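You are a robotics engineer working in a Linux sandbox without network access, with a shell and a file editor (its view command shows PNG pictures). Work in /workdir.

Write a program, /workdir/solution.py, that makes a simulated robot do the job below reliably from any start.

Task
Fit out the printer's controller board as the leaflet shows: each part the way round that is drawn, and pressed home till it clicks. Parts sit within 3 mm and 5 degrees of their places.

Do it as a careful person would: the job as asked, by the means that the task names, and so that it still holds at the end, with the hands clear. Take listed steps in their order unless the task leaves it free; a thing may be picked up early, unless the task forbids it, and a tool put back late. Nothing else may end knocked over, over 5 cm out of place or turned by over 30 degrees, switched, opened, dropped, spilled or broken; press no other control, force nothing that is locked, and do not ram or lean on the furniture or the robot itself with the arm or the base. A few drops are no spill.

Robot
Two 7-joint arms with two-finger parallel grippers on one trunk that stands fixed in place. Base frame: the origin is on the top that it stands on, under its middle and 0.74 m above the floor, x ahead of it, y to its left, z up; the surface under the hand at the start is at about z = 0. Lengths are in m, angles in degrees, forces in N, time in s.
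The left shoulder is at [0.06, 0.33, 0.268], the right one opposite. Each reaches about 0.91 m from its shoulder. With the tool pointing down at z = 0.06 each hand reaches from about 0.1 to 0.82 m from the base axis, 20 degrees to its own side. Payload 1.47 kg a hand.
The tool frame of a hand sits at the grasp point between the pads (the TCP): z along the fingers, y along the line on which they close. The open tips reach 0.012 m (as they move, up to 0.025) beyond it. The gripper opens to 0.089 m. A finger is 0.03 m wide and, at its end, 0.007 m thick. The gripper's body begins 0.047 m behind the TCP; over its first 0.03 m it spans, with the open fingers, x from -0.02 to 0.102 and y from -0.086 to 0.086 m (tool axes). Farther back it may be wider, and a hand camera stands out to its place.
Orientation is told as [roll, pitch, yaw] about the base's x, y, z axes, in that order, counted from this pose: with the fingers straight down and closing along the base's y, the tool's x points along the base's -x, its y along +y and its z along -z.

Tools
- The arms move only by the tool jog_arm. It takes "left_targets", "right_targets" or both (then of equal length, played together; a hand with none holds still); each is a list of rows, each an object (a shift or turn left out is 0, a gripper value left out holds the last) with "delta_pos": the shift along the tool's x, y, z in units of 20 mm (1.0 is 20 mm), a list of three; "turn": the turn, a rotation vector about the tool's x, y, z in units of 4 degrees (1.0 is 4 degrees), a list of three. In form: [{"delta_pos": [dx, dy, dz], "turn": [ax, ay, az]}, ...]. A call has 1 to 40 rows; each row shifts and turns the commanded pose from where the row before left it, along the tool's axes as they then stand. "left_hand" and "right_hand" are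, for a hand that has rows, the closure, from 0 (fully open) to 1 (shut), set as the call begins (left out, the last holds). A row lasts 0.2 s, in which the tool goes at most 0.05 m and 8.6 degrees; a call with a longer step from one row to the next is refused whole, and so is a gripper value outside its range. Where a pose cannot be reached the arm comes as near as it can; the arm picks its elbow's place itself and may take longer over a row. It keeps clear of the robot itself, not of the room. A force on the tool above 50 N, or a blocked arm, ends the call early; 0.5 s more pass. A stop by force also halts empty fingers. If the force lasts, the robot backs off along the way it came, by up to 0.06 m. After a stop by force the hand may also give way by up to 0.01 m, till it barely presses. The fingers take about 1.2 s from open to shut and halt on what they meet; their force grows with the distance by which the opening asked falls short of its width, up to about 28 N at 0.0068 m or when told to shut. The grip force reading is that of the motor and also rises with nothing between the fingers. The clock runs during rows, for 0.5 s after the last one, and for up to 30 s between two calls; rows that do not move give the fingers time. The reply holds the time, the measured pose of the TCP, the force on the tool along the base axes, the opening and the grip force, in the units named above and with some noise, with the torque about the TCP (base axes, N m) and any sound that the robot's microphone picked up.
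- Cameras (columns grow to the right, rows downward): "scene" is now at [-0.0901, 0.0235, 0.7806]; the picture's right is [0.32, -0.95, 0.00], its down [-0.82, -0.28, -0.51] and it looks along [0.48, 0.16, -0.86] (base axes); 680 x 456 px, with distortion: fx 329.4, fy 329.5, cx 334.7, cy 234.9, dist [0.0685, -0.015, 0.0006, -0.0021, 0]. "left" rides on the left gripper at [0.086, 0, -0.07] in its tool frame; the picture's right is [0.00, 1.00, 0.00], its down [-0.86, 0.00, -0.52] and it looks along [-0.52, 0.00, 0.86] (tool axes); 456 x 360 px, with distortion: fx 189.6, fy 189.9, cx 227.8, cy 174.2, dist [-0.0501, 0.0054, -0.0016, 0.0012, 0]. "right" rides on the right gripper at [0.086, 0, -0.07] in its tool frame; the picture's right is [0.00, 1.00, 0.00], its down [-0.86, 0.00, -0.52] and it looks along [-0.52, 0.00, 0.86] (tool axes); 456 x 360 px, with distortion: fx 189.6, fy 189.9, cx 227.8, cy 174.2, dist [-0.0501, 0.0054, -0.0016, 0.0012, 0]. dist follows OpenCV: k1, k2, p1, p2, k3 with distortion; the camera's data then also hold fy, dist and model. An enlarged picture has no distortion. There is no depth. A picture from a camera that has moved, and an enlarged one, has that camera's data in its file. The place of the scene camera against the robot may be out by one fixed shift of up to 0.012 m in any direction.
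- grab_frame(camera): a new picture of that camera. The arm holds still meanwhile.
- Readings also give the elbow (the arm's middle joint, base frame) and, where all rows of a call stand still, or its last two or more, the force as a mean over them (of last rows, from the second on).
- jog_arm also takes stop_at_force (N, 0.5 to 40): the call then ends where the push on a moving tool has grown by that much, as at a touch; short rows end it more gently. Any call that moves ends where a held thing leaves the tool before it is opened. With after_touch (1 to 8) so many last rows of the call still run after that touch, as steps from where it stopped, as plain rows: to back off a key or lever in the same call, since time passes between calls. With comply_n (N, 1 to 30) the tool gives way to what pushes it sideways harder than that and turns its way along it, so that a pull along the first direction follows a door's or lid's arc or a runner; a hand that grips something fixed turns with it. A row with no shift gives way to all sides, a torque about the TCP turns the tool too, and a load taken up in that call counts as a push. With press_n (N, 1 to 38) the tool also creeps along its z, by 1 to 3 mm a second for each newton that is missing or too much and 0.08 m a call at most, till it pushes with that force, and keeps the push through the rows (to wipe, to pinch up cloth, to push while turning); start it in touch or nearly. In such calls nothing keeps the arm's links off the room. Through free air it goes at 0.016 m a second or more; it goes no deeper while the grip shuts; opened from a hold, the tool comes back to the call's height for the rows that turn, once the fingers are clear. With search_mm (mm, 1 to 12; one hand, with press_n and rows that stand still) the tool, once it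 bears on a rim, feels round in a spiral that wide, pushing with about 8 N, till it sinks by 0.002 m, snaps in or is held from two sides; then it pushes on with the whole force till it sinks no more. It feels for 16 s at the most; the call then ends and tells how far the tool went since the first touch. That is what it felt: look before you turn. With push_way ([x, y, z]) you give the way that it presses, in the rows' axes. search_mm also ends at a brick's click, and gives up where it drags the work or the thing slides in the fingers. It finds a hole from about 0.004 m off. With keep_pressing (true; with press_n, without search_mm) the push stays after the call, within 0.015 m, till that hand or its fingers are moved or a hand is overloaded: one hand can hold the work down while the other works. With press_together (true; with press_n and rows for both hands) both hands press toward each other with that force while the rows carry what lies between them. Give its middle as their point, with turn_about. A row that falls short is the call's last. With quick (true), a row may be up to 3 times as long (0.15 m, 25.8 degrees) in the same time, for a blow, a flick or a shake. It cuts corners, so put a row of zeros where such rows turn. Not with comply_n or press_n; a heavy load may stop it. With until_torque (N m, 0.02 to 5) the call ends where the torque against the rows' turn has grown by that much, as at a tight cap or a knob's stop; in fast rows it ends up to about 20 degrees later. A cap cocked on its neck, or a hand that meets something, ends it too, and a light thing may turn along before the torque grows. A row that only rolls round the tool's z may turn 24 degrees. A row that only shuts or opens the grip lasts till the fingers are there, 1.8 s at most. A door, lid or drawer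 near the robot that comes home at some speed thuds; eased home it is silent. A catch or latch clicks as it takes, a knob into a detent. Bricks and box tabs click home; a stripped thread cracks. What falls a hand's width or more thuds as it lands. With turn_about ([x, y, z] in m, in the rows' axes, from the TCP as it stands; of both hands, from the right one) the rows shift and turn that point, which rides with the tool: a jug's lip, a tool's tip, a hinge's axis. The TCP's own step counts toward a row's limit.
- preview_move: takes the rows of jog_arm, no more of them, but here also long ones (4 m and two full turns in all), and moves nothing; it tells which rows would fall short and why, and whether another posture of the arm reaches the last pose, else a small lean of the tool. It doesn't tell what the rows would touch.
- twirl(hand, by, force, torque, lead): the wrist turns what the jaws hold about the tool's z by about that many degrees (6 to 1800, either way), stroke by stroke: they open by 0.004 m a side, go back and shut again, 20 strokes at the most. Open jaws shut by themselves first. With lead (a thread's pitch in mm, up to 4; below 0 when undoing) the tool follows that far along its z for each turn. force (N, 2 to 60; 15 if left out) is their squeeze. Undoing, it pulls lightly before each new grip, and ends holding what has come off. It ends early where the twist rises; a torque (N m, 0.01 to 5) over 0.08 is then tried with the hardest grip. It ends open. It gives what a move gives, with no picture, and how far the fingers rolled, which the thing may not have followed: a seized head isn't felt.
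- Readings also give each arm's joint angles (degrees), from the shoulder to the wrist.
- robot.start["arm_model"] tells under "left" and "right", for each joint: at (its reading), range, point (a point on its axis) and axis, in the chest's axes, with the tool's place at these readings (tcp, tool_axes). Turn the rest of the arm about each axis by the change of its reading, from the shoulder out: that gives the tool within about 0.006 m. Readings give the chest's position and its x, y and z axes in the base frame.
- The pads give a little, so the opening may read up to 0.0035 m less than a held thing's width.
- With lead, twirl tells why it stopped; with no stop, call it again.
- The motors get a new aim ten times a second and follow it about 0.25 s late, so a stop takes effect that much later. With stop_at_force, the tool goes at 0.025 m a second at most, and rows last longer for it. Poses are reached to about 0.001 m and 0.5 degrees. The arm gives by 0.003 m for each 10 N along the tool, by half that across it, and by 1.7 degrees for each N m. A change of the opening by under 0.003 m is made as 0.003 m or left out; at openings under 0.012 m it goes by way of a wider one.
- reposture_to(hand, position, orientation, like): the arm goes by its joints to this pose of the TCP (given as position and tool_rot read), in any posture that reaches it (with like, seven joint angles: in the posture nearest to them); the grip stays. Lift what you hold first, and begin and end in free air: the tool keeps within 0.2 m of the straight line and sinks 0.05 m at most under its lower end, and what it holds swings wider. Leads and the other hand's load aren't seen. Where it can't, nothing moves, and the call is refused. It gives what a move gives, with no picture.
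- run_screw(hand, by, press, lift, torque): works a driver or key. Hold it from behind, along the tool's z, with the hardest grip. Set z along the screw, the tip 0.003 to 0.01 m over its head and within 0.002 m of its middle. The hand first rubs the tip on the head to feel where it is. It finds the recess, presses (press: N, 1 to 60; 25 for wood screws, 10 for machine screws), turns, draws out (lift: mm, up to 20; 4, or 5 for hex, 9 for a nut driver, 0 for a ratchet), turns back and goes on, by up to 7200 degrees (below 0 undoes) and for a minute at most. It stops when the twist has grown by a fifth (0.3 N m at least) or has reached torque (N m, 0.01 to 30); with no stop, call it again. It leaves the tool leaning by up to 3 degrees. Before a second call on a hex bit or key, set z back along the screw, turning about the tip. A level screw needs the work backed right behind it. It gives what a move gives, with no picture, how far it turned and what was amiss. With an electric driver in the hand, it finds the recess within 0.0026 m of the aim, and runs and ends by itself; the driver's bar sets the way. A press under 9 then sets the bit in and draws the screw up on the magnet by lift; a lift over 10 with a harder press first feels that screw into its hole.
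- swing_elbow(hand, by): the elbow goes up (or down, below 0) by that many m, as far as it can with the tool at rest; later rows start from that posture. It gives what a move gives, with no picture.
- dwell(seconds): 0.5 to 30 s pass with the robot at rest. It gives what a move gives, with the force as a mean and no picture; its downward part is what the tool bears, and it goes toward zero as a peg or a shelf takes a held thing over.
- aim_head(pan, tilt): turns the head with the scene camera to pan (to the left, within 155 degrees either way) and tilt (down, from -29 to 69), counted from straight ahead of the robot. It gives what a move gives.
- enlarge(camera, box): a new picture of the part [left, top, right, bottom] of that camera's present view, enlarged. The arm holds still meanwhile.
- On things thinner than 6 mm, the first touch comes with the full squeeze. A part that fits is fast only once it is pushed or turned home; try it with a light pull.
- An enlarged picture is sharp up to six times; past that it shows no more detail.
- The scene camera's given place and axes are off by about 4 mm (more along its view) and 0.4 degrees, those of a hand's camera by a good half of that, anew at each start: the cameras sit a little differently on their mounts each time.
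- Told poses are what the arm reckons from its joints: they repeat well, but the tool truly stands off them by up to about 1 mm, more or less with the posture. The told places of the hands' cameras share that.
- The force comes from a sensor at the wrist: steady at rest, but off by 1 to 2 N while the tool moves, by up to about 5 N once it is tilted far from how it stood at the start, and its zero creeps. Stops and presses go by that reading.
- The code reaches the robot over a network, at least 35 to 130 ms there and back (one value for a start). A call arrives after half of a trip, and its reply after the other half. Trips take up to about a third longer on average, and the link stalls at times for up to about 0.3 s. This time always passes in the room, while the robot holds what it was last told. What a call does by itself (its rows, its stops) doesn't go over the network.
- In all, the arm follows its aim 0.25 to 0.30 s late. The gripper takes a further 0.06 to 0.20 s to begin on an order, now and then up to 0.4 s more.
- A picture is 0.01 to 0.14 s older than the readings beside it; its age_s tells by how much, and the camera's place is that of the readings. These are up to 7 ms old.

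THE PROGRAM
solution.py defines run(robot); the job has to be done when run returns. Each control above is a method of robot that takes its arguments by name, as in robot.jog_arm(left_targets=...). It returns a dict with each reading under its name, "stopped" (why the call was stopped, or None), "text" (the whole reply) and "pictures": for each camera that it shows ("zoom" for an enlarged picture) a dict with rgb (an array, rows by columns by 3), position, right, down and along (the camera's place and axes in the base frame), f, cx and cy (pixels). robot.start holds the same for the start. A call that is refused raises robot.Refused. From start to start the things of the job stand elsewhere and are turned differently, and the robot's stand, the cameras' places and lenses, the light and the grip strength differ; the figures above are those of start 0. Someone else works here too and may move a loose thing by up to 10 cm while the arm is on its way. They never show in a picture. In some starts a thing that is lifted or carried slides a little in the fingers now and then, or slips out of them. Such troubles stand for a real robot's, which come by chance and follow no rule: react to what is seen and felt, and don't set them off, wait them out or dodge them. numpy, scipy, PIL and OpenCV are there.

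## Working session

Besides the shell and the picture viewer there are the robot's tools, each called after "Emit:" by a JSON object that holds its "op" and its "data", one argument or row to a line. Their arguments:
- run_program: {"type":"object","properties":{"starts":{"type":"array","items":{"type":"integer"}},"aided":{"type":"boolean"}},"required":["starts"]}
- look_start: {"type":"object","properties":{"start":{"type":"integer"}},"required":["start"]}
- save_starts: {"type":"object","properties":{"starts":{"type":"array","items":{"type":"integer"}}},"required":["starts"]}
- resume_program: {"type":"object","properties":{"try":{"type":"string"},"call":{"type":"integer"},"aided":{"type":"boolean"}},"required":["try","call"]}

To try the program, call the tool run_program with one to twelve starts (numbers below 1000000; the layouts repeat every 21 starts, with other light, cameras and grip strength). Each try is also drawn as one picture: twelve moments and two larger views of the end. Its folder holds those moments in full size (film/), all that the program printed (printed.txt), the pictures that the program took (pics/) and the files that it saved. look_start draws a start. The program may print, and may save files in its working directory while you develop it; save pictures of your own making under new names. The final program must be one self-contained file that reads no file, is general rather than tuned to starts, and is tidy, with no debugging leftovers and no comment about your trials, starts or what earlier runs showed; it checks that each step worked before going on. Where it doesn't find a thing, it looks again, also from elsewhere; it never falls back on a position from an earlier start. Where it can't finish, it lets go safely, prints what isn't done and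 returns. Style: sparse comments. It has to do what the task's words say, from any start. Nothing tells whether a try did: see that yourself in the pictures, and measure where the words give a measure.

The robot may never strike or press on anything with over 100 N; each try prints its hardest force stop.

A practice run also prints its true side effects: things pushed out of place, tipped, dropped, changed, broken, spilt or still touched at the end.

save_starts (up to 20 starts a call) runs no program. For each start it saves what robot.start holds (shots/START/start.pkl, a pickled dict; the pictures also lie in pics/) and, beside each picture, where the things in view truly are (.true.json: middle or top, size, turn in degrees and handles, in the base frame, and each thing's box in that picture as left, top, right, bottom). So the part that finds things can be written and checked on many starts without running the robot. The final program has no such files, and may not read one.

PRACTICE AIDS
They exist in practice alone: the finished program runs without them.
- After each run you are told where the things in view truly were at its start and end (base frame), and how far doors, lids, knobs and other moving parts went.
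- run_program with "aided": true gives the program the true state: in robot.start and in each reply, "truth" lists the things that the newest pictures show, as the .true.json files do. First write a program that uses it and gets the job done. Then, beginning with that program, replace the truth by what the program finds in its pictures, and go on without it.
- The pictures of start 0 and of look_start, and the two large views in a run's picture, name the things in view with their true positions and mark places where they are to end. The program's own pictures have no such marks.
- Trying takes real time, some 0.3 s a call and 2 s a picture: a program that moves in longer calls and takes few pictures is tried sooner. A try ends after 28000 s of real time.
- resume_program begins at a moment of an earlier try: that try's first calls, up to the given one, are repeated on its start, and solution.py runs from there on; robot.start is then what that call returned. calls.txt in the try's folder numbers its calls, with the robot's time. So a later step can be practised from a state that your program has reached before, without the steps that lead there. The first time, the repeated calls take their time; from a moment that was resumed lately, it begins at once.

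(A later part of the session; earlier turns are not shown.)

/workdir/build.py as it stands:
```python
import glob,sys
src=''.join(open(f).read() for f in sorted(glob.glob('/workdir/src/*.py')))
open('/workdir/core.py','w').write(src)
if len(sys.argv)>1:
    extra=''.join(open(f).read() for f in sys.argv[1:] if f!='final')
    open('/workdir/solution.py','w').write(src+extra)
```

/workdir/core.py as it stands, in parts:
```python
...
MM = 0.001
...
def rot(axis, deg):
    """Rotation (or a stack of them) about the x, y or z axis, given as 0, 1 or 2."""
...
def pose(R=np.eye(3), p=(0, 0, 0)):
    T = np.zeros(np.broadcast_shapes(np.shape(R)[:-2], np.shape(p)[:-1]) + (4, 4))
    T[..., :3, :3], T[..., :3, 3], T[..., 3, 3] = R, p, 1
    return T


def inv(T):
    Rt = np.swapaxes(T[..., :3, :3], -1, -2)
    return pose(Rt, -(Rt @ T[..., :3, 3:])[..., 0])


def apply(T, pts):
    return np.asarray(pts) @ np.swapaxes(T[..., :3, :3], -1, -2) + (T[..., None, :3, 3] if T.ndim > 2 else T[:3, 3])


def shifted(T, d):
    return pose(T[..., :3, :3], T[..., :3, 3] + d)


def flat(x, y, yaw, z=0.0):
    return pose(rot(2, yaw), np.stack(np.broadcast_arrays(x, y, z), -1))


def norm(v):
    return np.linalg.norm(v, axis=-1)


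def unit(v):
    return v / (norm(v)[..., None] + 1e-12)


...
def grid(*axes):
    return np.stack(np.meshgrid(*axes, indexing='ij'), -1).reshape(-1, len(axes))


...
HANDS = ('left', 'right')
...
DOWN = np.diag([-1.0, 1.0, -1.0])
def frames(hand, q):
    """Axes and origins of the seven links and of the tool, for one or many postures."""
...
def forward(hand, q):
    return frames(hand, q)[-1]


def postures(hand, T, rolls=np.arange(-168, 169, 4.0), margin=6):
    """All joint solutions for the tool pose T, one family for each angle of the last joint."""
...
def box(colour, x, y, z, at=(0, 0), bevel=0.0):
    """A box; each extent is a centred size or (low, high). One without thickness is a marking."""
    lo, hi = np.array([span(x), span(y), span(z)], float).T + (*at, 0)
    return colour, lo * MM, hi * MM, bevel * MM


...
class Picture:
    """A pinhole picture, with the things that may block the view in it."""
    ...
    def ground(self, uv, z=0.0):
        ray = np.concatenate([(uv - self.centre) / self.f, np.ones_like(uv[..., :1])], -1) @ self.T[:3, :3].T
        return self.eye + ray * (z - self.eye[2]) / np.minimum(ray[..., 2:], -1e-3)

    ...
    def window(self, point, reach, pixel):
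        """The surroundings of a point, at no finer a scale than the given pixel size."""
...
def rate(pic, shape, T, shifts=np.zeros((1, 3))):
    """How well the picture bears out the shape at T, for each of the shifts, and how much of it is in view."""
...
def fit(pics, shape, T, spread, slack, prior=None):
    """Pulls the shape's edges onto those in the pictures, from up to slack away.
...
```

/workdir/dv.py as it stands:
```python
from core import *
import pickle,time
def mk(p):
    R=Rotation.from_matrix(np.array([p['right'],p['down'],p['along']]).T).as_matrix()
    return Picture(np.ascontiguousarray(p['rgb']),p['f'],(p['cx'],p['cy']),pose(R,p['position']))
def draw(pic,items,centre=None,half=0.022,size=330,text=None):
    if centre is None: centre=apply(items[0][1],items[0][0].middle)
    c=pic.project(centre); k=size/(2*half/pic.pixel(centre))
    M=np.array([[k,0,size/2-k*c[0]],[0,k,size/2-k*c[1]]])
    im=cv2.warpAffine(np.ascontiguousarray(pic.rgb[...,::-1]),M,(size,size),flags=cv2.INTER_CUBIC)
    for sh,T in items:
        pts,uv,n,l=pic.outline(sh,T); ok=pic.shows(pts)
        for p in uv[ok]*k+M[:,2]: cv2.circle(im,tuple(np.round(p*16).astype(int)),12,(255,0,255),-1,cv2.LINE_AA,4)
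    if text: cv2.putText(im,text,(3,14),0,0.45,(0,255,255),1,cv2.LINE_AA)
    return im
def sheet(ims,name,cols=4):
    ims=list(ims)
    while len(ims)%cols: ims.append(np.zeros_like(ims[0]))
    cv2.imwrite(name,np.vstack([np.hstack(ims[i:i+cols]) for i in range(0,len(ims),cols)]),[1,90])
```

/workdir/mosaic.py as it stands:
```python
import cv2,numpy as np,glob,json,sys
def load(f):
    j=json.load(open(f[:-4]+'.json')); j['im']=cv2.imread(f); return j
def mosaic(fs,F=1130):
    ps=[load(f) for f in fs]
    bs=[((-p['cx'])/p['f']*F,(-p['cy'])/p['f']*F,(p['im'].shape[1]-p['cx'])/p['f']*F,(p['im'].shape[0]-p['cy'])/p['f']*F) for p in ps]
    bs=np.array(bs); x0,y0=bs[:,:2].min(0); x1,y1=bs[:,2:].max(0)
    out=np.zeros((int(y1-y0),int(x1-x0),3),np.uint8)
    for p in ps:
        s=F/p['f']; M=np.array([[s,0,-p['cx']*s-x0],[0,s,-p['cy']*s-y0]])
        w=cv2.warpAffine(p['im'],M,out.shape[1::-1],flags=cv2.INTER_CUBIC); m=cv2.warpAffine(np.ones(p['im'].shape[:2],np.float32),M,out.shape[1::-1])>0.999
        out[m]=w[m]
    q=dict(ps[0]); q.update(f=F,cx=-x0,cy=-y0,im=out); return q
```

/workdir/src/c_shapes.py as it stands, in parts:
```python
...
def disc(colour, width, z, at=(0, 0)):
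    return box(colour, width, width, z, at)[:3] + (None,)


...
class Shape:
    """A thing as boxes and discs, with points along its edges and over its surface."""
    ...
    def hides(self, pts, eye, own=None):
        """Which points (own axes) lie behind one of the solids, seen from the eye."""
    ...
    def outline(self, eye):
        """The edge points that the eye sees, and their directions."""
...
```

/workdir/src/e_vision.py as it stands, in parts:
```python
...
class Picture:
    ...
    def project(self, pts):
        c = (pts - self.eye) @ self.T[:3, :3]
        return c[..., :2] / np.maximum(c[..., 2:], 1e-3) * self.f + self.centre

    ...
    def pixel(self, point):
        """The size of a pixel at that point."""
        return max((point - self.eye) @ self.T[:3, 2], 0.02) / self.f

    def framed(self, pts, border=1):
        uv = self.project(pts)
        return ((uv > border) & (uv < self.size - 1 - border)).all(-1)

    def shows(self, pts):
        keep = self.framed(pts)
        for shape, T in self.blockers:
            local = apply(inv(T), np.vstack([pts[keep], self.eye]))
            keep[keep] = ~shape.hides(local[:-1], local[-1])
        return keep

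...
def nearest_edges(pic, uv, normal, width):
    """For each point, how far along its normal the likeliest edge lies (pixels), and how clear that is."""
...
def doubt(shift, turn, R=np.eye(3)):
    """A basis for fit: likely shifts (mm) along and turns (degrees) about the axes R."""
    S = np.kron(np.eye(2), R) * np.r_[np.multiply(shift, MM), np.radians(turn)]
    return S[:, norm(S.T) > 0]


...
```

View /workdir/tmp/a.jpg

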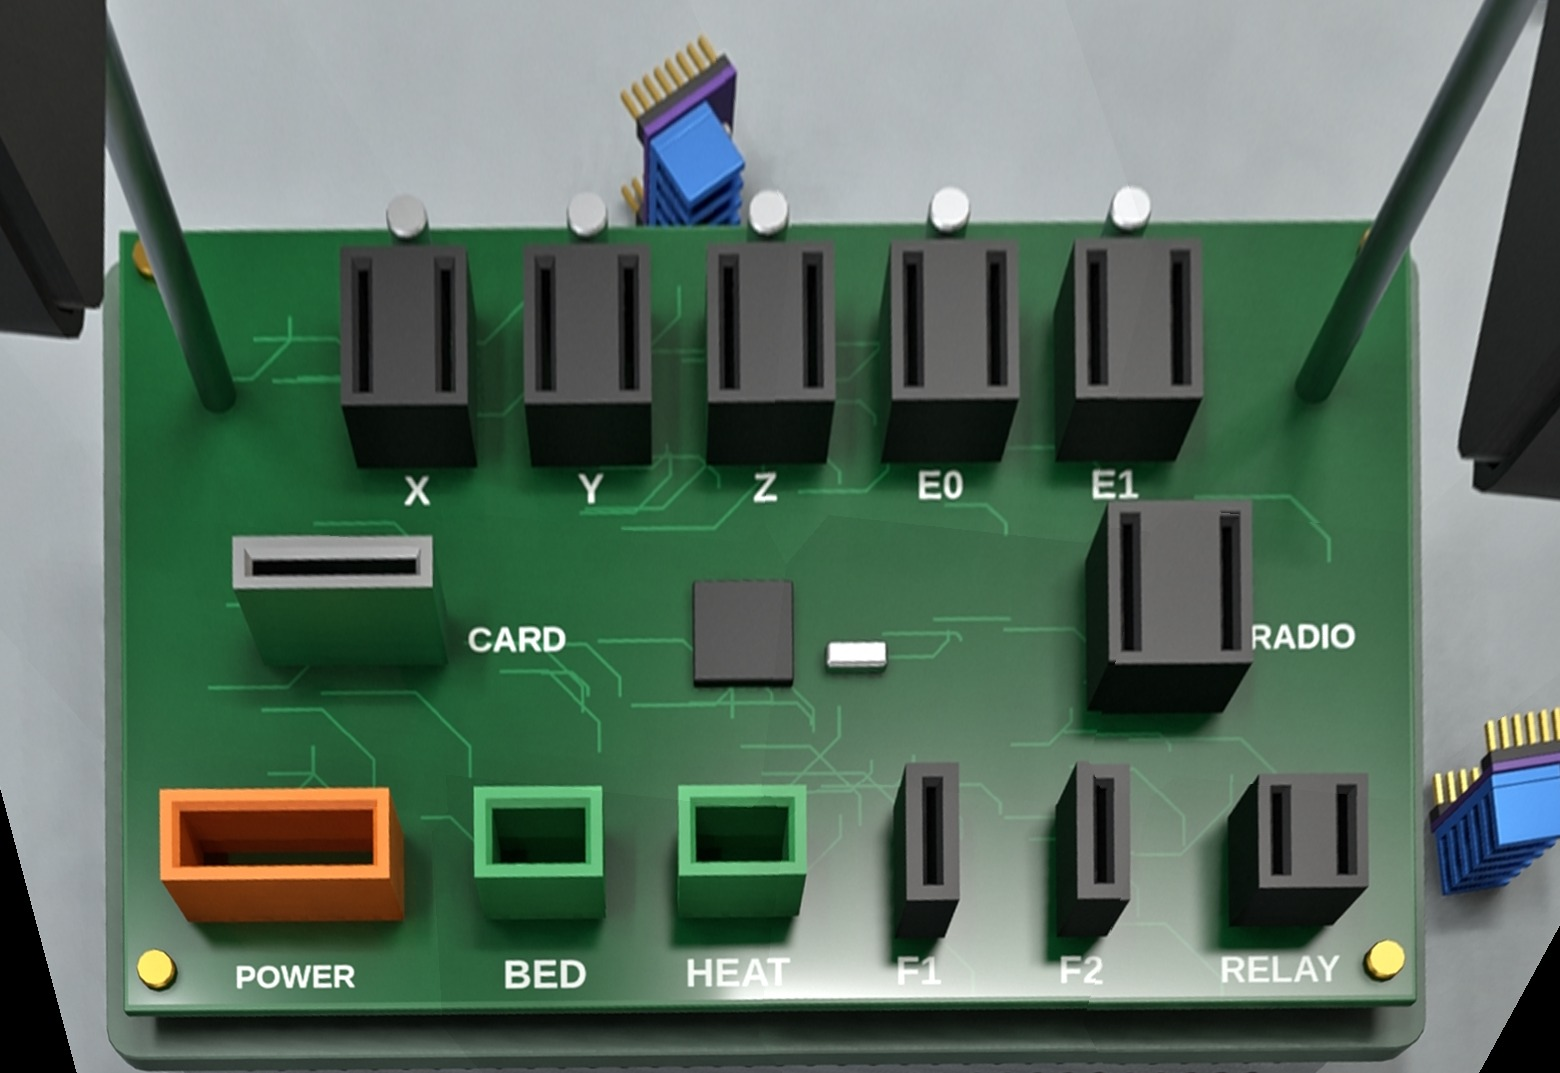

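```bash
cd /workdir && cat > ba.py <<'E'
# dev: bundle adjustment of shape dimensions
from dv import *
def pts_of(sh,eye):
    e=sh.edges; view=unit(eye-e[:,:3])
    a,b=(e[:,6:9]*view).sum(1),(e[:,9:12]*view).sum(1)
    keep=np.where(e[:,13]>0,a*b<0,np.maximum(a,b)>0.1)
    out,side=unit(e[:,6:9]+e[:,9:12]),unit(np.cross(e[:,3:6],view))
    pts=e[:,:3]+e[:,12:13]*np.where((a*b<0)[:,None],side*np.sign((side*out).sum(1))[:,None],out)
    return pts,keep,out
def adjust(make,P,views,sig={},iters=6,slack=1.2,pose_sig=(5,5,5,3,3,3),verbose=True):
    """views: list of [pics,T]; P dict of params (mm); sig: prior sigma per param (default 2)"""
    P=dict(P); P0=dict(P); names=[k for k in P if sig.get(k,2)>0]; n=len(names); V=len(views); T0=[v[1] for v in views]
    for it in range(iters):
        sh=make(P); ds=[]
        for k in names:
            for h in (0.003,-0.003):
                s2=make({**P,k:P[k]+h})
                if len(s2.edges)==len(sh.edges): ds.append((s2,h)); break
            else: ds.append((sh,1))
        H=np.zeros((n+6*V,)*2); g=np.zeros(n+6*V); res=[]
        for vi,(pics,T) in enumerate(views):
            eye=apply(inv(T),pics[0].eye); p,keep,out=pts_of(sh,eye)
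            keep[keep]=~sh.hides((p+3e-5*out)[keep],eye,sh.edges[keep,14])
            dP=np.stack([(pts_of(s2,eye)[0]-p)[keep]/h@T[:3,:3].T for s2,h in ds],2)
            W=apply(T,p[keep]); D=sh.edges[keep,3:6]@T[:3,:3].T; mid=apply(T,sh.middle)
            for pic in pics:
                ok=pic.shows(W)&pic.framed(W,8)
                if ok.sum()<3: continue
                uv=pic.project(W[ok]); run=pic.project(W[ok]+D[ok]*1e-4)-uv; nr=unit(run)[:,::-1]*(1,-1)
                width=max(1.0,slack*MM*max(0.25,0.65**it)/pic.pixel(mid))
                miss,trust=nearest_edges(pic,uv,nr,width); depth=(W[ok]-pic.eye)@pic.T[:3,2]
                pull=np.c_[nr,-((uv-pic.centre)*nr).sum(1)/pic.f]@pic.T[:3,:3].T
                J=np.zeros((ok.sum(),n+6*V)); J[:,:n]=np.einsum('ni,nik->nk',pull,dP[ok]); J[:,n+6*vi:n+6*vi+6]=np.c_[pull,np.cross(W[ok]-mid,pull)]
                w=trust/(1+(miss/width*1.5)**2)**2/(0.2*MM)**2*(norm(run)/1e-4*pic.pixel(mid)>0.3); m=miss*depth/pic.f
                H+=(J.T*w)@J; g+=(J.T*w)@m; res.append(m[trust>0.4])
            ps=np.r_[np.array(pose_sig[:3])*MM,np.radians(pose_sig[3:])]
            off=np.r_[mid-apply(T0[vi],sh.middle),Rotation.from_matrix(T[:3,:3]@T0[vi][:3,:3].T).as_rotvec()]
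            sl=np.arange(n+6*vi,n+6*vi+6); H[sl,sl]+=1/ps**2; g[sl]-=off/ps**2
        for i,k in enumerate(names):
            s=sig.get(k,2); H[i,i]+=1/s**2; g[i]-=(P[k]-P0[k])/s**2
        d=np.linalg.solve(H,g)
        for i,k in enumerate(names): P[k]+=d[i]
        for vi,v in enumerate(views):
            st=d[n+6*vi:n+6*vi+6]; mid=apply(v[1],sh.middle); R=Rotation.from_rotvec(st[3:]).as_matrix(); v[1]=pose(R,mid+st[:3]-R@mid)@v[1]
    C=np.sqrt(np.diag(np.linalg.inv(H))); res=np.concatenate(res)
    if verbose: print('median res mm %.3f'%(np.median(np.abs(res))*1e3),'|',', '.join(f'{k}={P[k]:.2f}'+('?' if C[i]>0.15 else '') for i,k in enumerate(names)))
    return P
E
cat > t3.py <<'E'
from ba import *
z=[mk(p) for p in pickle.load(open('runs/007_start1/zooms.pkl','rb'))]
P=dict(pcb=41,pw=212,pd=126,psu=32,sw=220,sd=134,postx=90,posty=35,postw=5,postz=86.5,capy=54,capz=50,capw=6,chx=-4,chy=-6,chw=16,chz=42.5)
S=dict(d=(0,34.6,19.5,24.5,49,3.2,21,6.35),radio=(62.4,-4.8,22,24.5,49,3.2,21,7.6),card=(-67.2,-5.4,30.5,8.2,53,27,4.5,0),pow=(-75.9,-44,35,14,50,31.6,10.4,0),bed=(-35.6,-44,20,14,50,16.4,10.4,0),heat=(-4.5,-44,20,14,50,16.4,10.4,0),f1=(24.4,-43.5,8.4,21.4,49,3,17,0),f2=(50.5,-43.5,8.4,21.4,49,3,17,0),relay=(82.7,-43.5,17,18,50,3,14,5))
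sig={'sw':0,'sd':0,'pcb':0,'d_x':0,'pitch':0,'d_y':0}
P['pitch']=28; P['d_y']=35
for k,v in S.items():
    for a,b in zip('x y w d z mw md g'.split(),v):
        P.setdefault(f'{k}_{a}',b)
        if a=='g' and b==0: sig[f'{k}_g']=0
sig.update(sw=2,sd=2); P.update(sx=0,sy=0,px=0,py=0)
def make(P):
    s=[box('metal',P['sw'],P['sd'],(0,P['psu']),(P['sx'],P['sy'])),box('green',P['pw'],P['pd'],(P['pcb']-1.6,P['pcb']),(P['px'],P['py'])),box('black',P['chw'],P['chw'],(P['pcb'],P['chz']),(P['chx'],P['chy']))]
    s+=[disc('green',P['postw'],(P['pcb'],P['postz']),(x*P['postx'],P['posty'])) for x in (-1,1)]
    for k in S:
        x,y,w,d,zz,mw,md,g=(P[f'{k}_{a}'] for a in 'x y w d z mw md g'.split())
        for xx in ([x+i*P['pitch'] for i in range(-2,3)] if k=='d' else [x]):
            s.append(box('black',w,d,(P['pcb'],zz),(xx,y)))
            s+=[box('black',mw,md,(zz+.02,zz+.02),(xx+o,y)) for o in ((-g,g) if g else (0,))]
            if k=='d': s.append(disc('metal',P['capw'],(P['pcb'],P['capz']),(xx,P['capy'])))
    return Shape(2.0,*s)
sh=make(P); views=[]
for i in range(3):
    T=flat(0.525,0.075,-84)
    pics=z[12*i:12*i+12]
    for sl in (3,1.5): T,fo=fit(pics,sh,T,doubt((3,3,3),(1,1,1)),sl*MM)
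    views.append([pics,T]); print(fo,T[:3,3].round(4))
t=time.time()
P=adjust(make,P,views,sig,iters=7,slack=1.5); print(time.time()-t)
for v in views: print((v[1][:3,3]*1000).round(1),Rotation.from_matrix(v[1][:3,:3]).as_euler('xyz',degrees=True).round(2))
sh=make(P)
ims=[]
for i in (13,14,21,22,29,30):
    pic=z[i]; im=np.ascontiguousarray(pic.rgb[...,::-1]); pts,uv,n,l=pic.outline(sh,views[i//12][1])
    for p in uv[pic.framed(pts)]: cv2.circle(im,tuple(np.round(p*16).astype(int)),14,(255,0,255),-1,cv2.LINE_AA,4)
    ims.append(cv2.resize(im,(456,360)))
sheet(ims,'tmp/a.jpg',3)
E
python t3.py
```

```text
0.6313981449673651 [0.5256 0.0752 0.0009]
0.6659923123609144 [0.5238 0.0764 0.0013]
0.39972080037226615 [ 5.268e-01  7.630e-02 -1.000e-04]
median res mm 0.114 | pw=211.82, pd=126.28, psu=32.24, sw=220.49?, sd=133.83, postx=89.16, posty=35.75, postw=4.55, postz=86.52?, capy=54.88, capz=48.43, capw=5.98, chx=-3.91, chy=-5.21, chw=15.53, chz=43.06, d_w=19.39, d_d=24.47, d_z=50.15, d_mw=3.07, d_md=20.90, d_g=6.35, radio_x=62.42, radio_y=-4.12, radio_w=22.08, radio_d=24.77, radio_z=49.56, radio_mw=2.96, radio_md=20.88, radio_g=7.63, card_x=-66.58, card_y=-5.33, card_w=30.90, card_d=7.95, card_z=53.57, card_mw=26.60?, card_md=4.14, pow_x=-75.49, pow_y=-43.71, pow_w=34.52, pow_d=13.79, pow_z=50.91, pow_mw=30.95, pow_md=9.74, bed_x=-35.70, bed_y=-43.63, bed_w=19.44, bed_d=13.89, bed_z=50.96, bed_mw=15.80, bed_md=10.09, heat_x=-4.88, heat_y=-43.58, heat_w=19.38, heat_d=13.64, heat_z=51.11, heat_mw=15.75, heat_md=9.86, f1_x=24.57, f1_y=-42.43, f1_w=8.24, f1_d=21.42, f1_z=48.30, f1_mw=3.10, f1_md=16.77?, f2_x=50.47, f2_y=-42.50, f2_w=8.20, f2_d=21.29, f2_z=49.25, f2_mw=3.06, f2_md=16.81, relay_x=82.28, relay_y=-42.78, relay_w=16.53, relay_d=17.82, relay_z=49.84, relay_mw=2.77,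 relay_md=14.18, relay_g=4.95, sx=-0.54, sy=0.61, px=-0.16, py=0.26
151.56923961639404
[525.   75.1   0.9] [  0.19  -1.4  -83.89]
[523.   76.3   0.6] [-4.300e-01  7.000e-02 -8.372e+01]
[526.5  75.9  -0.7] [-1.000e-02  9.600e-01 -8.327e+01]
```

View /workdir/tmp/a.jpg

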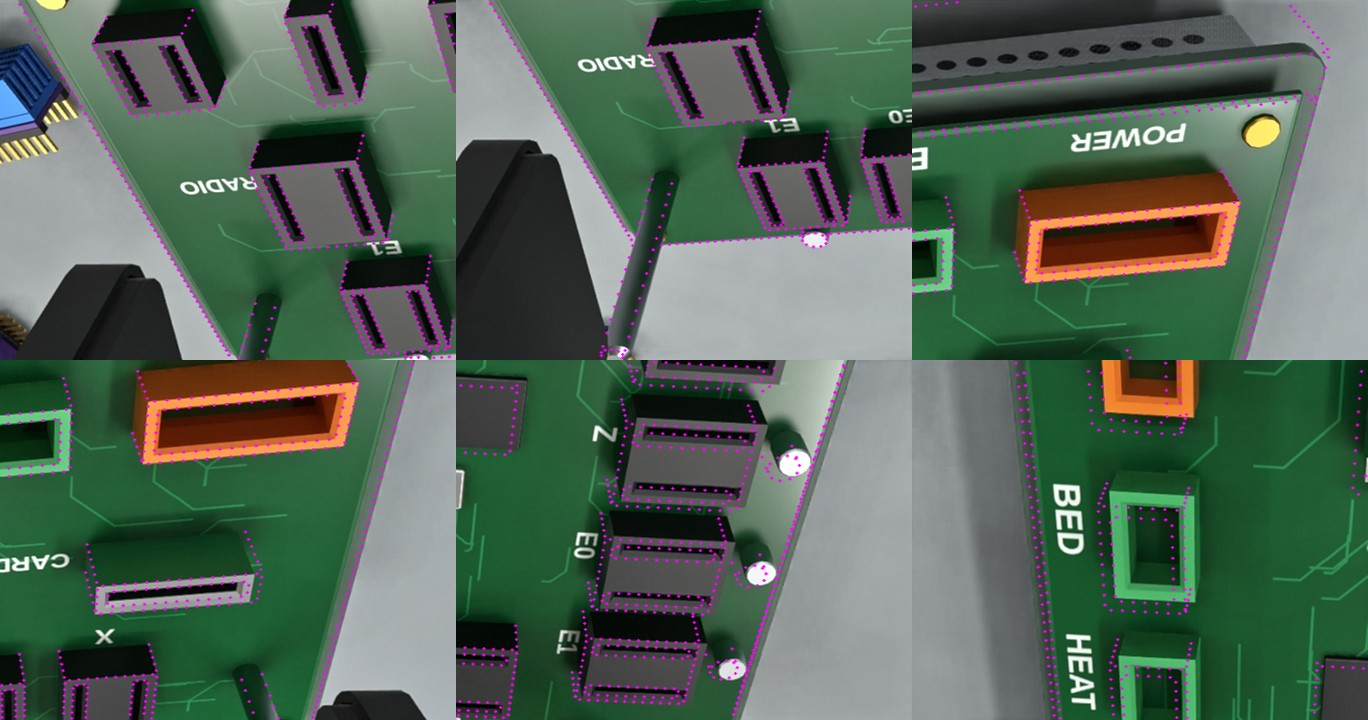

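```bash
cd /workdir && cat > t3.py <<'E'
from ba import *
import core
z=[mk(p) for p in pickle.load(open('runs/007_start1/zooms.pkl','rb'))]
P=dict(pcb=41,pw=212,pd=126,psu=32,sw=220,sd=134,postx=89,posty=35,postw=4.6,postz=86.5,capy=54.5,capz=49,capw=6,chx=-4,chy=-5.2,chw=15.6,chz=43,sx=0,sy=0,px=0,py=0,pitch=28,lw=208,ld=122)
S=dict(d=(0,35,19.5,24.5,49.5,3.1,21,6.35),radio=(62.4,-4.3,22,24.5,49.5,3.1,21,7.6),card=(-66.6,-5,30.7,8,53,26.6,4.2,0),pow=(-75.5,-43.3,34.5,13.8,50.5,31,10,0),bed=(-35.7,-43.3,19.4,13.8,50.5,15.8,10,0),heat=(-4.9,-43.3,19.4,13.8,50.5,15.8,10,0),f1=(24.6,-43,8.2,21.4,49,3,17,0),f2=(50.5,-43,8.2,21.4,49,3,17,0),relay=(82.3,-43,16.6,18,50,3,14,5))
sig={'pcb':0,'d_x':0,'pitch':0,'d_y':0}
for k,v in S.items():
    for a,b in zip('x y w d z mw md g'.split(),v):
        P.setdefault(f'{k}_{a}',b)
        if a=='g' and b==0: sig[f'{k}_g']=0
import functools
_b,_d=core.box_samples,core.disc_samples
@functools.lru_cache(None)
def cb(lo,hi,b,s): e,f=_b(np.array(lo),np.array(hi),b,s); return e,f[:1]
@functools.lru_cache(None)
def cd(lo,hi,s): e,f=_d(np.array(lo),np.array(hi),s); return e,f[:1]
def make(P):
    s=[box('metal',P['sw'],P['sd'],(P['psu']-2,P['psu']),(P['sx'],P['sy'])),box('metal',P['lw'],P['ld'],(0,P['psu']-2),(P['sx'],P['sy'])),box('green',P['pw'],P['pd'],(P['pcb']-1.6,P['pcb']),(P['px'],P['py'])),box('black',P['chw'],P['chw'],(P['pcb'],P['chz']),(P['chx'],P['chy']))]
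    s+=[disc('green',P['postw'],(P['pcb'],P['postz']),(x*P['postx'],P['posty'])) for x in (-1,1)]
    for k in S:
        x,y,w,d,zz,mw,md,g=(P[f'{k}_{a}'] for a in 'x y w d z mw md g'.split())
        for xx in ([x+i*P['pitch'] for i in range(-2,3)] if k=='d' else [x]):
            s.append(box({'pow':'orange','bed':'green','heat':'green','card':'metal'}.get(k,'black'),w,d,(P['pcb'],zz),(xx,y)))
            s+=[box('black',mw,md,(zz+.02,zz+.02),(xx+o,y)) for o in ((-g,g) if g else (0,))]
            if k=='d': s.append(disc('metal',P['capw'],(P['pcb'],P['capz']),(xx,P['capy'])))
    return Shape(2.0,*s)
sh=make(P); views=[]
sf=grid(np.arange(-5,5.1,.5),np.arange(-5,5.1,.5),[0])*MM
for i in range(3):
    T=flat(0.525,0.075,-84)
    pics=z[12*i:12*i+12]
    m=sum(rate(p.window(p.ground(p.size/2,0.045),0.2,0.8*MM),sh,T,sf)[0] for p in pics); T=shifted(T,sf[m.argmax()])
    for sl in (1.5,1): T,fo=fit(pics,sh,T,doubt((3,3,3),(1,1,1)),sl*MM)
    views.append([pics,T]); print(fo,T[:3,3].round(4))
core.box_samples=lambda lo,hi,b,s: cb(tuple(lo),tuple(hi),b,s); core.disc_samples=lambda lo,hi,s: cd(tuple(lo),tuple(hi),s)
P=adjust(make,P,views,sig,iters=8,slack=1.5)
for v in views: print((v[1][:3,3]*1000).round(1),Rotation.from_matrix(v[1][:3,:3]).as_euler('xyz',degrees=True).round(2))
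sh=make(P)
ims=[]
for i in (1,14,21,25,29,30):
    pic=z[i]; im=np.ascontiguousarray(pic.rgb[...,::-1]); pts,uv,n,l=pic.outline(sh,views[i//12][1])
    for p in uv[pic.framed(pts)]: cv2.circle(im,tuple(np.round(p*16).astype(int)),14,(255,0,255),-1,cv2.LINE_AA,4)
    ims.append(cv2.resize(im,(456,360)))
sheet(ims,'tmp/a.jpg',3)
E
time python t3.py
```

```text
0.676489849377865 [0.5256 0.0754 0.0011]
0.7630922693266833 [0.5232 0.0765 0.001 ]
0.7111215834118756 [0.5281 0.0775 0.0009]
median res mm 0.066 | pw=213.43, pd=126.96, psu=31.59, sw=224.71, sd=134.41, postx=87.97, posty=34.90, postw=5.88, postz=87.32?, capy=55.06, capz=48.79, capw=6.12, chx=-3.99, chy=-4.89, chw=15.55, chz=43.63, sx=-0.19, sy=0.95, px=-0.65, py=0.37, lw=209.82?, ld=122.45?, d_w=19.39, d_d=24.33, d_z=51.00, d_mw=3.05, d_md=20.67, d_g=6.35, radio_x=62.06, radio_y=-4.98, radio_w=21.93, radio_d=24.34, radio_z=50.75, radio_mw=2.99, radio_md=20.72, radio_g=7.59, card_x=-65.98, card_y=-5.02, card_w=29.71, card_d=7.86, card_z=54.54, card_mw=25.86, card_md=4.13, pow_x=-75.95, pow_y=-42.95, pow_w=34.66, pow_d=13.90, pow_z=51.43, pow_mw=31.06, pow_md=9.74, bed_x=-35.96, bed_y=-42.90, bed_w=19.54, bed_d=13.81, bed_z=51.26, bed_mw=14.08, bed_md=9.23, heat_x=-4.99, heat_y=-42.91, heat_w=19.49, heat_d=13.74, heat_z=51.25, heat_mw=15.80, heat_md=8.66, f1_x=24.01, f1_y=-42.87, f1_w=8.08, f1_d=20.95, f1_z=50.71, f1_mw=3.04, f1_md=16.60, f2_x=50.07, f2_y=-42.92, f2_w=8.12, f2_d=20.92, f2_z=50.61, f2_mw=3.05, f2_md=16.61, relay_x=82.12, relay_y=-43.04, relay_w=16.74, relay_d=17.63, relay_z=50.53, relay_mw=3.00, relay_md=14.08, relay_g=5.00
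[524.6  75.9   0.8] [ 8.00e-02 -2.50e-01 -8.36e+01]
[ 5.232e+02  7.610e+01 -3.000e-01] [ -0.25  -0.1  -83.58]
[5.272e+02 7.800e+01 4.000e-01] [ -0.16   0.27 -83.53]
real	0m43.539s
user	0m43.634s
sys	0m1.304s
```

View /workdir/tmp/a.jpg

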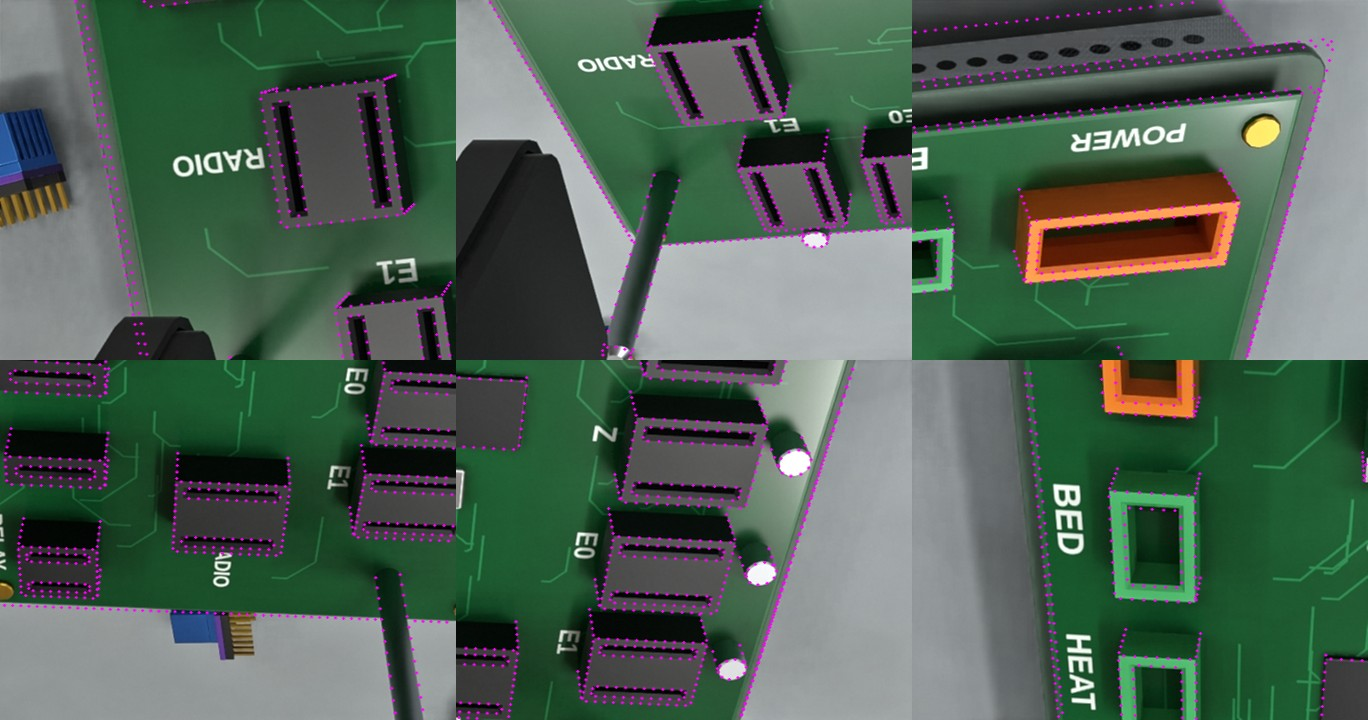

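```bash
cd /workdir
python - <<'E'
from core import *
for h in HANDS:
    F=frames(h,[20,-12,0,40,0,150,0]); print(h,[f[:3,3].round(2).tolist() for f in F[3:]],F[7][:3,2].round(2))
import pickle
o=pickle.load(open('runs/012_start6/o.pkl','rb'))
seen={}
for r in o:
    for t in r['truth']: seen[(t['name'],tuple(t['centre']))]=t
for k,t in seen.items():
    if t['name'] in('controller board','fan bridge','module holder','memory card','leaflet','wide terminal','yellow relay','pillar','radio module'): print(t['name'],t['centre'],t['size'],t['yaw'],t['tilt'])
E
```

```text
left [[0.05, 0.33, 0.57], [0.14, 0.3, 0.9], [0.14, 0.3, 0.9], [0.21, 0.27, 0.81], [0.22, 0.27, 0.66]] [ 0.03 -0.01 -1.  ]
right [[0.05, -0.33, 0.57], [0.14, -0.3, 0.9], [0.14, -0.3, 0.9], [0.21, -0.27, 0.81], [0.22, -0.27, 0.66]] [ 0.03  0.01 -1.  ]
controller board [0.358, -0.14, 0.044] [0.22, 0.134, 0.088] -177.0 0
pillar [0.465, -0.31, 0.018] [0.015, 0.014, 0.036] -95.0 0
pillar [0.143, -0.22, 0.018] [0.015, 0.014, 0.036] 173.0 0
yellow relay [0.423, -0.256, 0.008] [0.016, 0.023, 0.031] 132.0 90
wide terminal [0.371, 0.089, 0.007] [0.031, 0.014, 0.022] -171.0 90
radio module [0.209, -0.131, 0.008] [0.018, 0.028, 0.015] 166.0 0
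memory card [0.358, -0.378, 0.02] [0.024, 0.002, 0.032] -86.0 3
```

```bash
cd /workdir && cat >> dv.py <<'E'
def stitch(pics):
    f=min(p.f for p in pics)
    lo=np.min([-(p.centre+.5)*f/p.f for p in pics],0); hi=np.max([(p.size-p.centre-.5)*f/p.f for p in pics],0)
    out=np.zeros((*(hi-lo).astype(int)[::-1],3),np.uint8)
    for p in pics:
        k=f/p.f; M=np.c_[k*np.eye(2),-k*p.centre-lo]
        cv2.warpAffine(p.rgb,M,out.shape[1::-1],out,borderMode=cv2.BORDER_TRANSPARENT)
    return Picture(out,f,-lo,pics[0].T)
def survey(s):
    o=pickle.load(open(f'runs/012_start{s}/o.pkl','rb'))
    seen={}
    for r in o:
        for t in r['truth']: seen[(t['name'],tuple(t['centre']))]=t
    return stitch([mk(r['pictures']['zoom']) for r in o[1:10]]),list(seen.values())
E
python - <<'E'
from mosaic import *
from core import *
import glob
m=mosaic(sorted(glob.glob(f'runs/012_start6/pics/*_zoom.png')),F=1000)
p=Picture(m['im'],m['f'],(m['cx'],m['cy']),pose(np.array([m['right'],m['down'],m['along']]).T,m['position']))
print(p.ground(np.array([[563,370.],[657,492],[1114,580],[1293,596],[1296,640],[1113,626]]),0.008).round(3))
E
cat > x1.py <<'E'


import pickle
def run(robot):
    st = dict(robot.start); out = {}
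    def up(r): st.update(r); return r
    def Q(h): return np.array(st[h + '_joint angles'])
    def TT(h): return pose(Rotation.from_euler('xyz', st[h + '_tool_rot'], degrees=True).as_matrix() @ DOWN, st[h + '_position'])
    def goq(h, q, T=None):
        T = forward(h, q) if T is None else T
        r = up(robot.reposture_to(hand=h, position=T[:3, 3].tolist(), orientation=Rotation.from_matrix(T[:3, :3] @ DOWN).as_euler('xyz', degrees=True).tolist(), like=list(map(float, q))))
        if r['stopped']: print('STOP', r['stopped'])
    def go(h, T):
        qs = postures(h, T); el = frames(h, qs)[3][:, 2, 3]
        c = np.abs(qs - Q(h)).max(1) + 0.5 * np.abs(qs[:, 2]) - 400 * el
        goq(h, qs[c.argmin()], T)
    def grip(h, w):
        up(robot.jog_arm(**{h + '_targets': [{}] * 6, h + '_hand': float(np.clip(1 - w / 0.0887, 0, 1))}))
    def zoom(h, P, half=38):
        c = apply(inv(TT(h)), P) - [0.086, 0, -0.07]
        z = c @ [-0.519, 0, 0.855]; x = c[1] / z; y = c @ [-0.855, 0, -0.519] / z
        p = robot.start['pictures'][h]; f = p['f']
        u, v, hv = p['cx'] + f * x, p['cy'] + f * y, half * 360 / 456
        u = np.clip(u, half, 456 - half); v = np.clip(v, hv, 360 - hv)
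        r = robot.enlarge(camera=h, box=[int(u - half), int(v - hv), int(u + half), int(v + hv)])
        return dict(r['pictures']['zoom'], tool=TT(h), width=st[h + '_width'], q=Q(h), truth=r['truth'])
    def szoom(P, half=57):
        p = robot.grab_frame(camera='scene')['pictures']['scene']
        d = P - p['position']; z = d @ p['along']; u = p['cx'] + p['f'] * (d @ p['right']) / z; v = p['cy'] + p['f'] * (d @ p['down']) / z
        return dict(robot.enlarge(camera='scene', box=[int(u - half), int(v - half * .67), int(u + half), int(v + half * .67)])['pictures']['zoom'], state={k: v for k, v in st.items() if k not in ('pictures', 'truth')})
    def park(h):
        q = np.array([20, -12, 0, 40, 0, 150, 0.]); q[6] = np.clip(Q(h)[6], -140, 140); goq(h, q)
    up(robot.jog_arm(**{h + '_targets': [{'delta_pos': [0, 0, -(0.40 - st[h + '_position'][2]) / 0.02 / 4]}] * 4 for h in HANDS}))
    for h in HANDS: park(h)
    up(robot.aim_head(pan=0, tilt=60))
    for h, P in (('left', (0.36, 0.27, 0.12)), ('right', (0.25, -0.36, 0.14))):
        go(h, pose(DOWN, P)); out['f' + h] = []
        for w in (0.089, 0.06, 0.045, 0.03, 0.02, 0.012, 0):
            grip(h, w); out['f' + h].append(zoom(h, apply(TT(h), [0, 0, 0.012]), 100 if w > 0.05 else 62 if w > 0.025 else 45))
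        grip(h, 0.089)
        name, C, yaws = ('bridge', np.array([0.5, 0.215, 0.008]), (30, 120, -60)) if h == 'left' else ('holder', np.array([0.358, -0.335, 0.01]), (180, 90, -90))
        out[name] = []
        for yaw in yaws:
            R = rot(2, yaw) @ DOWN
            go(h, pose(R, C - R @ [0.0, 0, 0.10]))
            grip(h, 0.089)
            out[name].append([zoom(h, C, 150)] + [zoom(h, C + k * (np.array([0.07, 0.045, 0]) if h == 'left' else np.array([0, -0.045, 0])), 50) for k in (-1, 0, 1)])
        grip(h, 0.018)
        park(h)
    H = np.array([0.3, 0.08, 0.2])
    RA = rot(0, -45) @ rot(2, 90) @ DOWN; RB = rot(0, 45) @ DOWN
    print(RA.round(2), RB.round(2))
    go('left', pose(RA, H - RA @ [0.018, 0, 0.022]))
    go('right', pose(RB, H - RB @ [0, 0, 0.024 + 0.04]))
    out['h'] = [szoom(H, 200)]
    for d in (0.02, 0.01, 0.005, 0.003, 0.002, 0.002, 0.002):
        r = up(robot.jog_arm(right_targets=[{'delta_pos': [0, 0, d / 0.02]}], stop_at_force=6))
        print(d, (apply(inv(pose(RB, H)), apply(TT('right'), [0, 0, 0.0253])) * 1000).round(1), r['stopped'], r['right_contact_force'], r['left_contact_force'])
        if d == 0.003: print(r['text']); out['h'] += [szoom(H), zoom('right', H, 60), zoom('left', H, 60)]
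        if r['stopped']: break
    pickle.dump(out, open('o.pkl', 'wb'))
E
python build.py x1.py
```

```text
[[ 0.507  0.265  0.008]
 [ 0.384  0.144  0.008]
 [ 0.365 -0.263  0.008]
 [ 0.376 -0.413  0.008]
 [ 0.334 -0.409  0.008]
 [ 0.321 -0.26   0.008]]
```

```bash
cd /workdir && sed -i 's/np.array(\[0.5, 0.215, 0.008\]), (30, 120, -60)/np.array([0.445, 0.205, 0.008]), (-45, 20, 135)/; s/np.array(\[0.07, 0.045, 0\])/np.array([0.05, 0.05, 0])/' x1.py && python build.py x1.py
```

```text
(no output)
```

Emit:
{"op": "run_program", "data": {
  "starts": [6],
  "aided": true
}}

```text
start 6: the program ran to its end; ended at 107 s after 91 calls; force stops 0; side effects: none; picture: runs/013_start6/film.png
truly, at the start (base frame, m): controller board middle [0.358, -0.14, 0.044], turned -177.0 degrees; pillar middle [0.465, -0.31, 0.018], turned -95.0 degrees; pillar middle [0.143, -0.22, 0.018], turned 173.0 degrees; yellow relay middle [0.423, -0.256, 0.008], turned 132.0 degrees; motor driver middle [0.193, 0.102, 0.008], turned 56.0 degrees; motor driver middle [0.077, 0.051, 0.008], turned -85.0 degrees; wide terminal middle [0.371, 0.089, 0.007], turned -171.0 degrees; motor driver middle [0.113, -0.004, 0.008], turned 67.0 degrees; motor driver middle [0.166, 0.163, 0.008], turned -146.0 degrees; blue fuse middle [0.218, -0.301, 0.002], turned 109.0 degrees; blue fuse middle [0.265, -0.27, 0.002], turned 111.0 degrees; radio module middle [0.209, -0.131, 0.008], turned 166.0 degrees; motor driver middle [0.205, 0.296, 0.008], turned 132.0 degrees; narrow terminal middle [0.217, -0.007, 0.007], turned 123.0 degrees; narrow terminal middle [0.05, -0.211, 0.007], turned 124.0 degrees; memory card middle [0.358, -0.378, 0.02], turned -86.0 degrees
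truly, at the end (base frame, m): controller board middle [0.358, -0.14, 0.044], turned -177.0 degrees; pillar middle [0.465, -0.31, 0.018], turned -95.0 degrees; pillar middle [0.143, -0.22, 0.018], turned 173.0 degrees; yellow relay middle [0.423, -0.256, 0.008], turned 132.0 degrees; motor driver middle [0.193, 0.102, 0.008], turned 56.0 degrees; motor driver middle [0.077, 0.051, 0.008], turned -85.0 degrees; wide terminal middle [0.371, 0.089, 0.007], turned -171.0 degrees; motor driver middle [0.113, -0.004, 0.008], turned 67.0 degrees; motor driver middle [0.166, 0.163, 0.008], turned -146.0 degrees; blue fuse middle [0.218, -0.301, 0.002], turned 109.0 degrees; blue fuse middle [0.265, -0.27, 0.002], turned 111.0 degrees; radio module middle [0.209, -0.131, 0.008], turned 166.0 degrees; motor driver middle [0.205, 0.296, 0.008], turned 132.0 degrees; narrow terminal middle [0.217, -0.007, 0.007], turned 123.0 degrees; narrow terminal middle [0.05, -0.211, 0.007], turned 124.0 degrees; memory card middle [0.358, -0.378, 0.02], turned -86.0 degrees
[[-0.   -1.    0.  ]
 [-0.71  0.   -0.71]
 [ 0.71 -0.   -0.71]] [[-1.    0.    0.  ]
 [ 0.    0.71  0.71]
 [ 0.    0.71 -0.71]]
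0.02 [ -0.1  -0.2 -19. ] None [0.4, 0.0, 0.4] [-0.1, -0.4, -0.1]
0.01 [-0.2  0.2 -8.8] None [0.5, 0.0, 0.4] [-0.2, -0.5, 0.0]
0.005 [ 0.2  0.1 -3.5] None [0.7, -0.1, 0.2] [-0.1, -0.6, 0.1]
0.003 [-0.3 -0.2 -0.4] None [0.5, 0.1, 0.4] [0.1, -0.5, 0.0]
t: 104.0
left_position: [0.3, 0.1083, 0.2029]
left_tool_rot: [0.0, 45.0, 89.9]
left_contact_force: [0.1, -0.5, 0.0]
left_torque: [0.08, 0.03, -0.01]
left_width: 0.0184
left_grip_force: 0.0
left_joint angles: [23.4, -39.5, -2.9, 165.2, 55.2, 51.0, -104.5]
left_elbow: [-0.0731, 0.3901, 0.5269]
right_position: [0.3004, 0.0618, 0.2181]
right_tool_rot: [44.8, 0.2, 0.1]
right_contact_force: [0.5, 0.1, 0.4]
right_torque: [-0.05, 0.06, 0.04]
right_width: 0.0176
right_grip_force: 0.1
right_joint angles: [92.6, -21.7, -37.1, 150.0, 51.0, 16.0, -172.5]
right_elbow: [0.0949, -0.3978, 0.5561]
right joints allow a turn about the tool's z of: [360.0, -90.0]
chest position: [-0.0, 0.0001, 0.2681]
chest axes: [[1.0, 0.0, 0.0], [0.0, 1.0, 0.0], [0.0, 0.0, 1.0]]
head pan, tilt: [-0.1, 60.1]
0.002 [ 0.4 -0.   0.9] None [0.4, -0.1, 0.3] [0.0, -0.6, -0.2]
0.002 [-0.4 -0.7  3.3] None [0.6, -0.1, 0.9] [-0.3, -0.2, -0.5]
0.002 [-0.3 -0.3  4.4] None [0.4, -3.0, 1.9] [0.3, 2.4, -1.4]
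```

```bash
cd /workdir && python - <<'E'
from dv import *
o=pickle.load(open('runs/013_start6/o.pkl','rb'))
R=lambda p:cv2.resize(np.ascontiguousarray(p['rgb'][...,::-1]),(456,360),interpolation=cv2.INTER_AREA)
ims=[R(o['fleft'][i]) for i in (0,2,4,6)]+[R(p) for p in o['h']]+[R(o['bridge'][0][0]),R(o['bridge'][1][1]),R(o['holder'][0][0]),R(o['holder'][1][3])]
sheet(ims,'tmp/a.jpg',4)
print([p['width'] for p in o['fleft']],[p['width'] for p in o['fright']])
for t in o['bridge'][0][0]['truth']+o['holder'][0][0]['truth']:
    if t['name'] in ('fan bridge','module holder','leaflet'): print(t)
E
```

```text
[0.0887, 0.0599, 0.0448, 0.0301, 0.02, 0.0121, 0.0] [0.0887, 0.0599, 0.0448, 0.0301, 0.02, 0.0121, 0.0]
```

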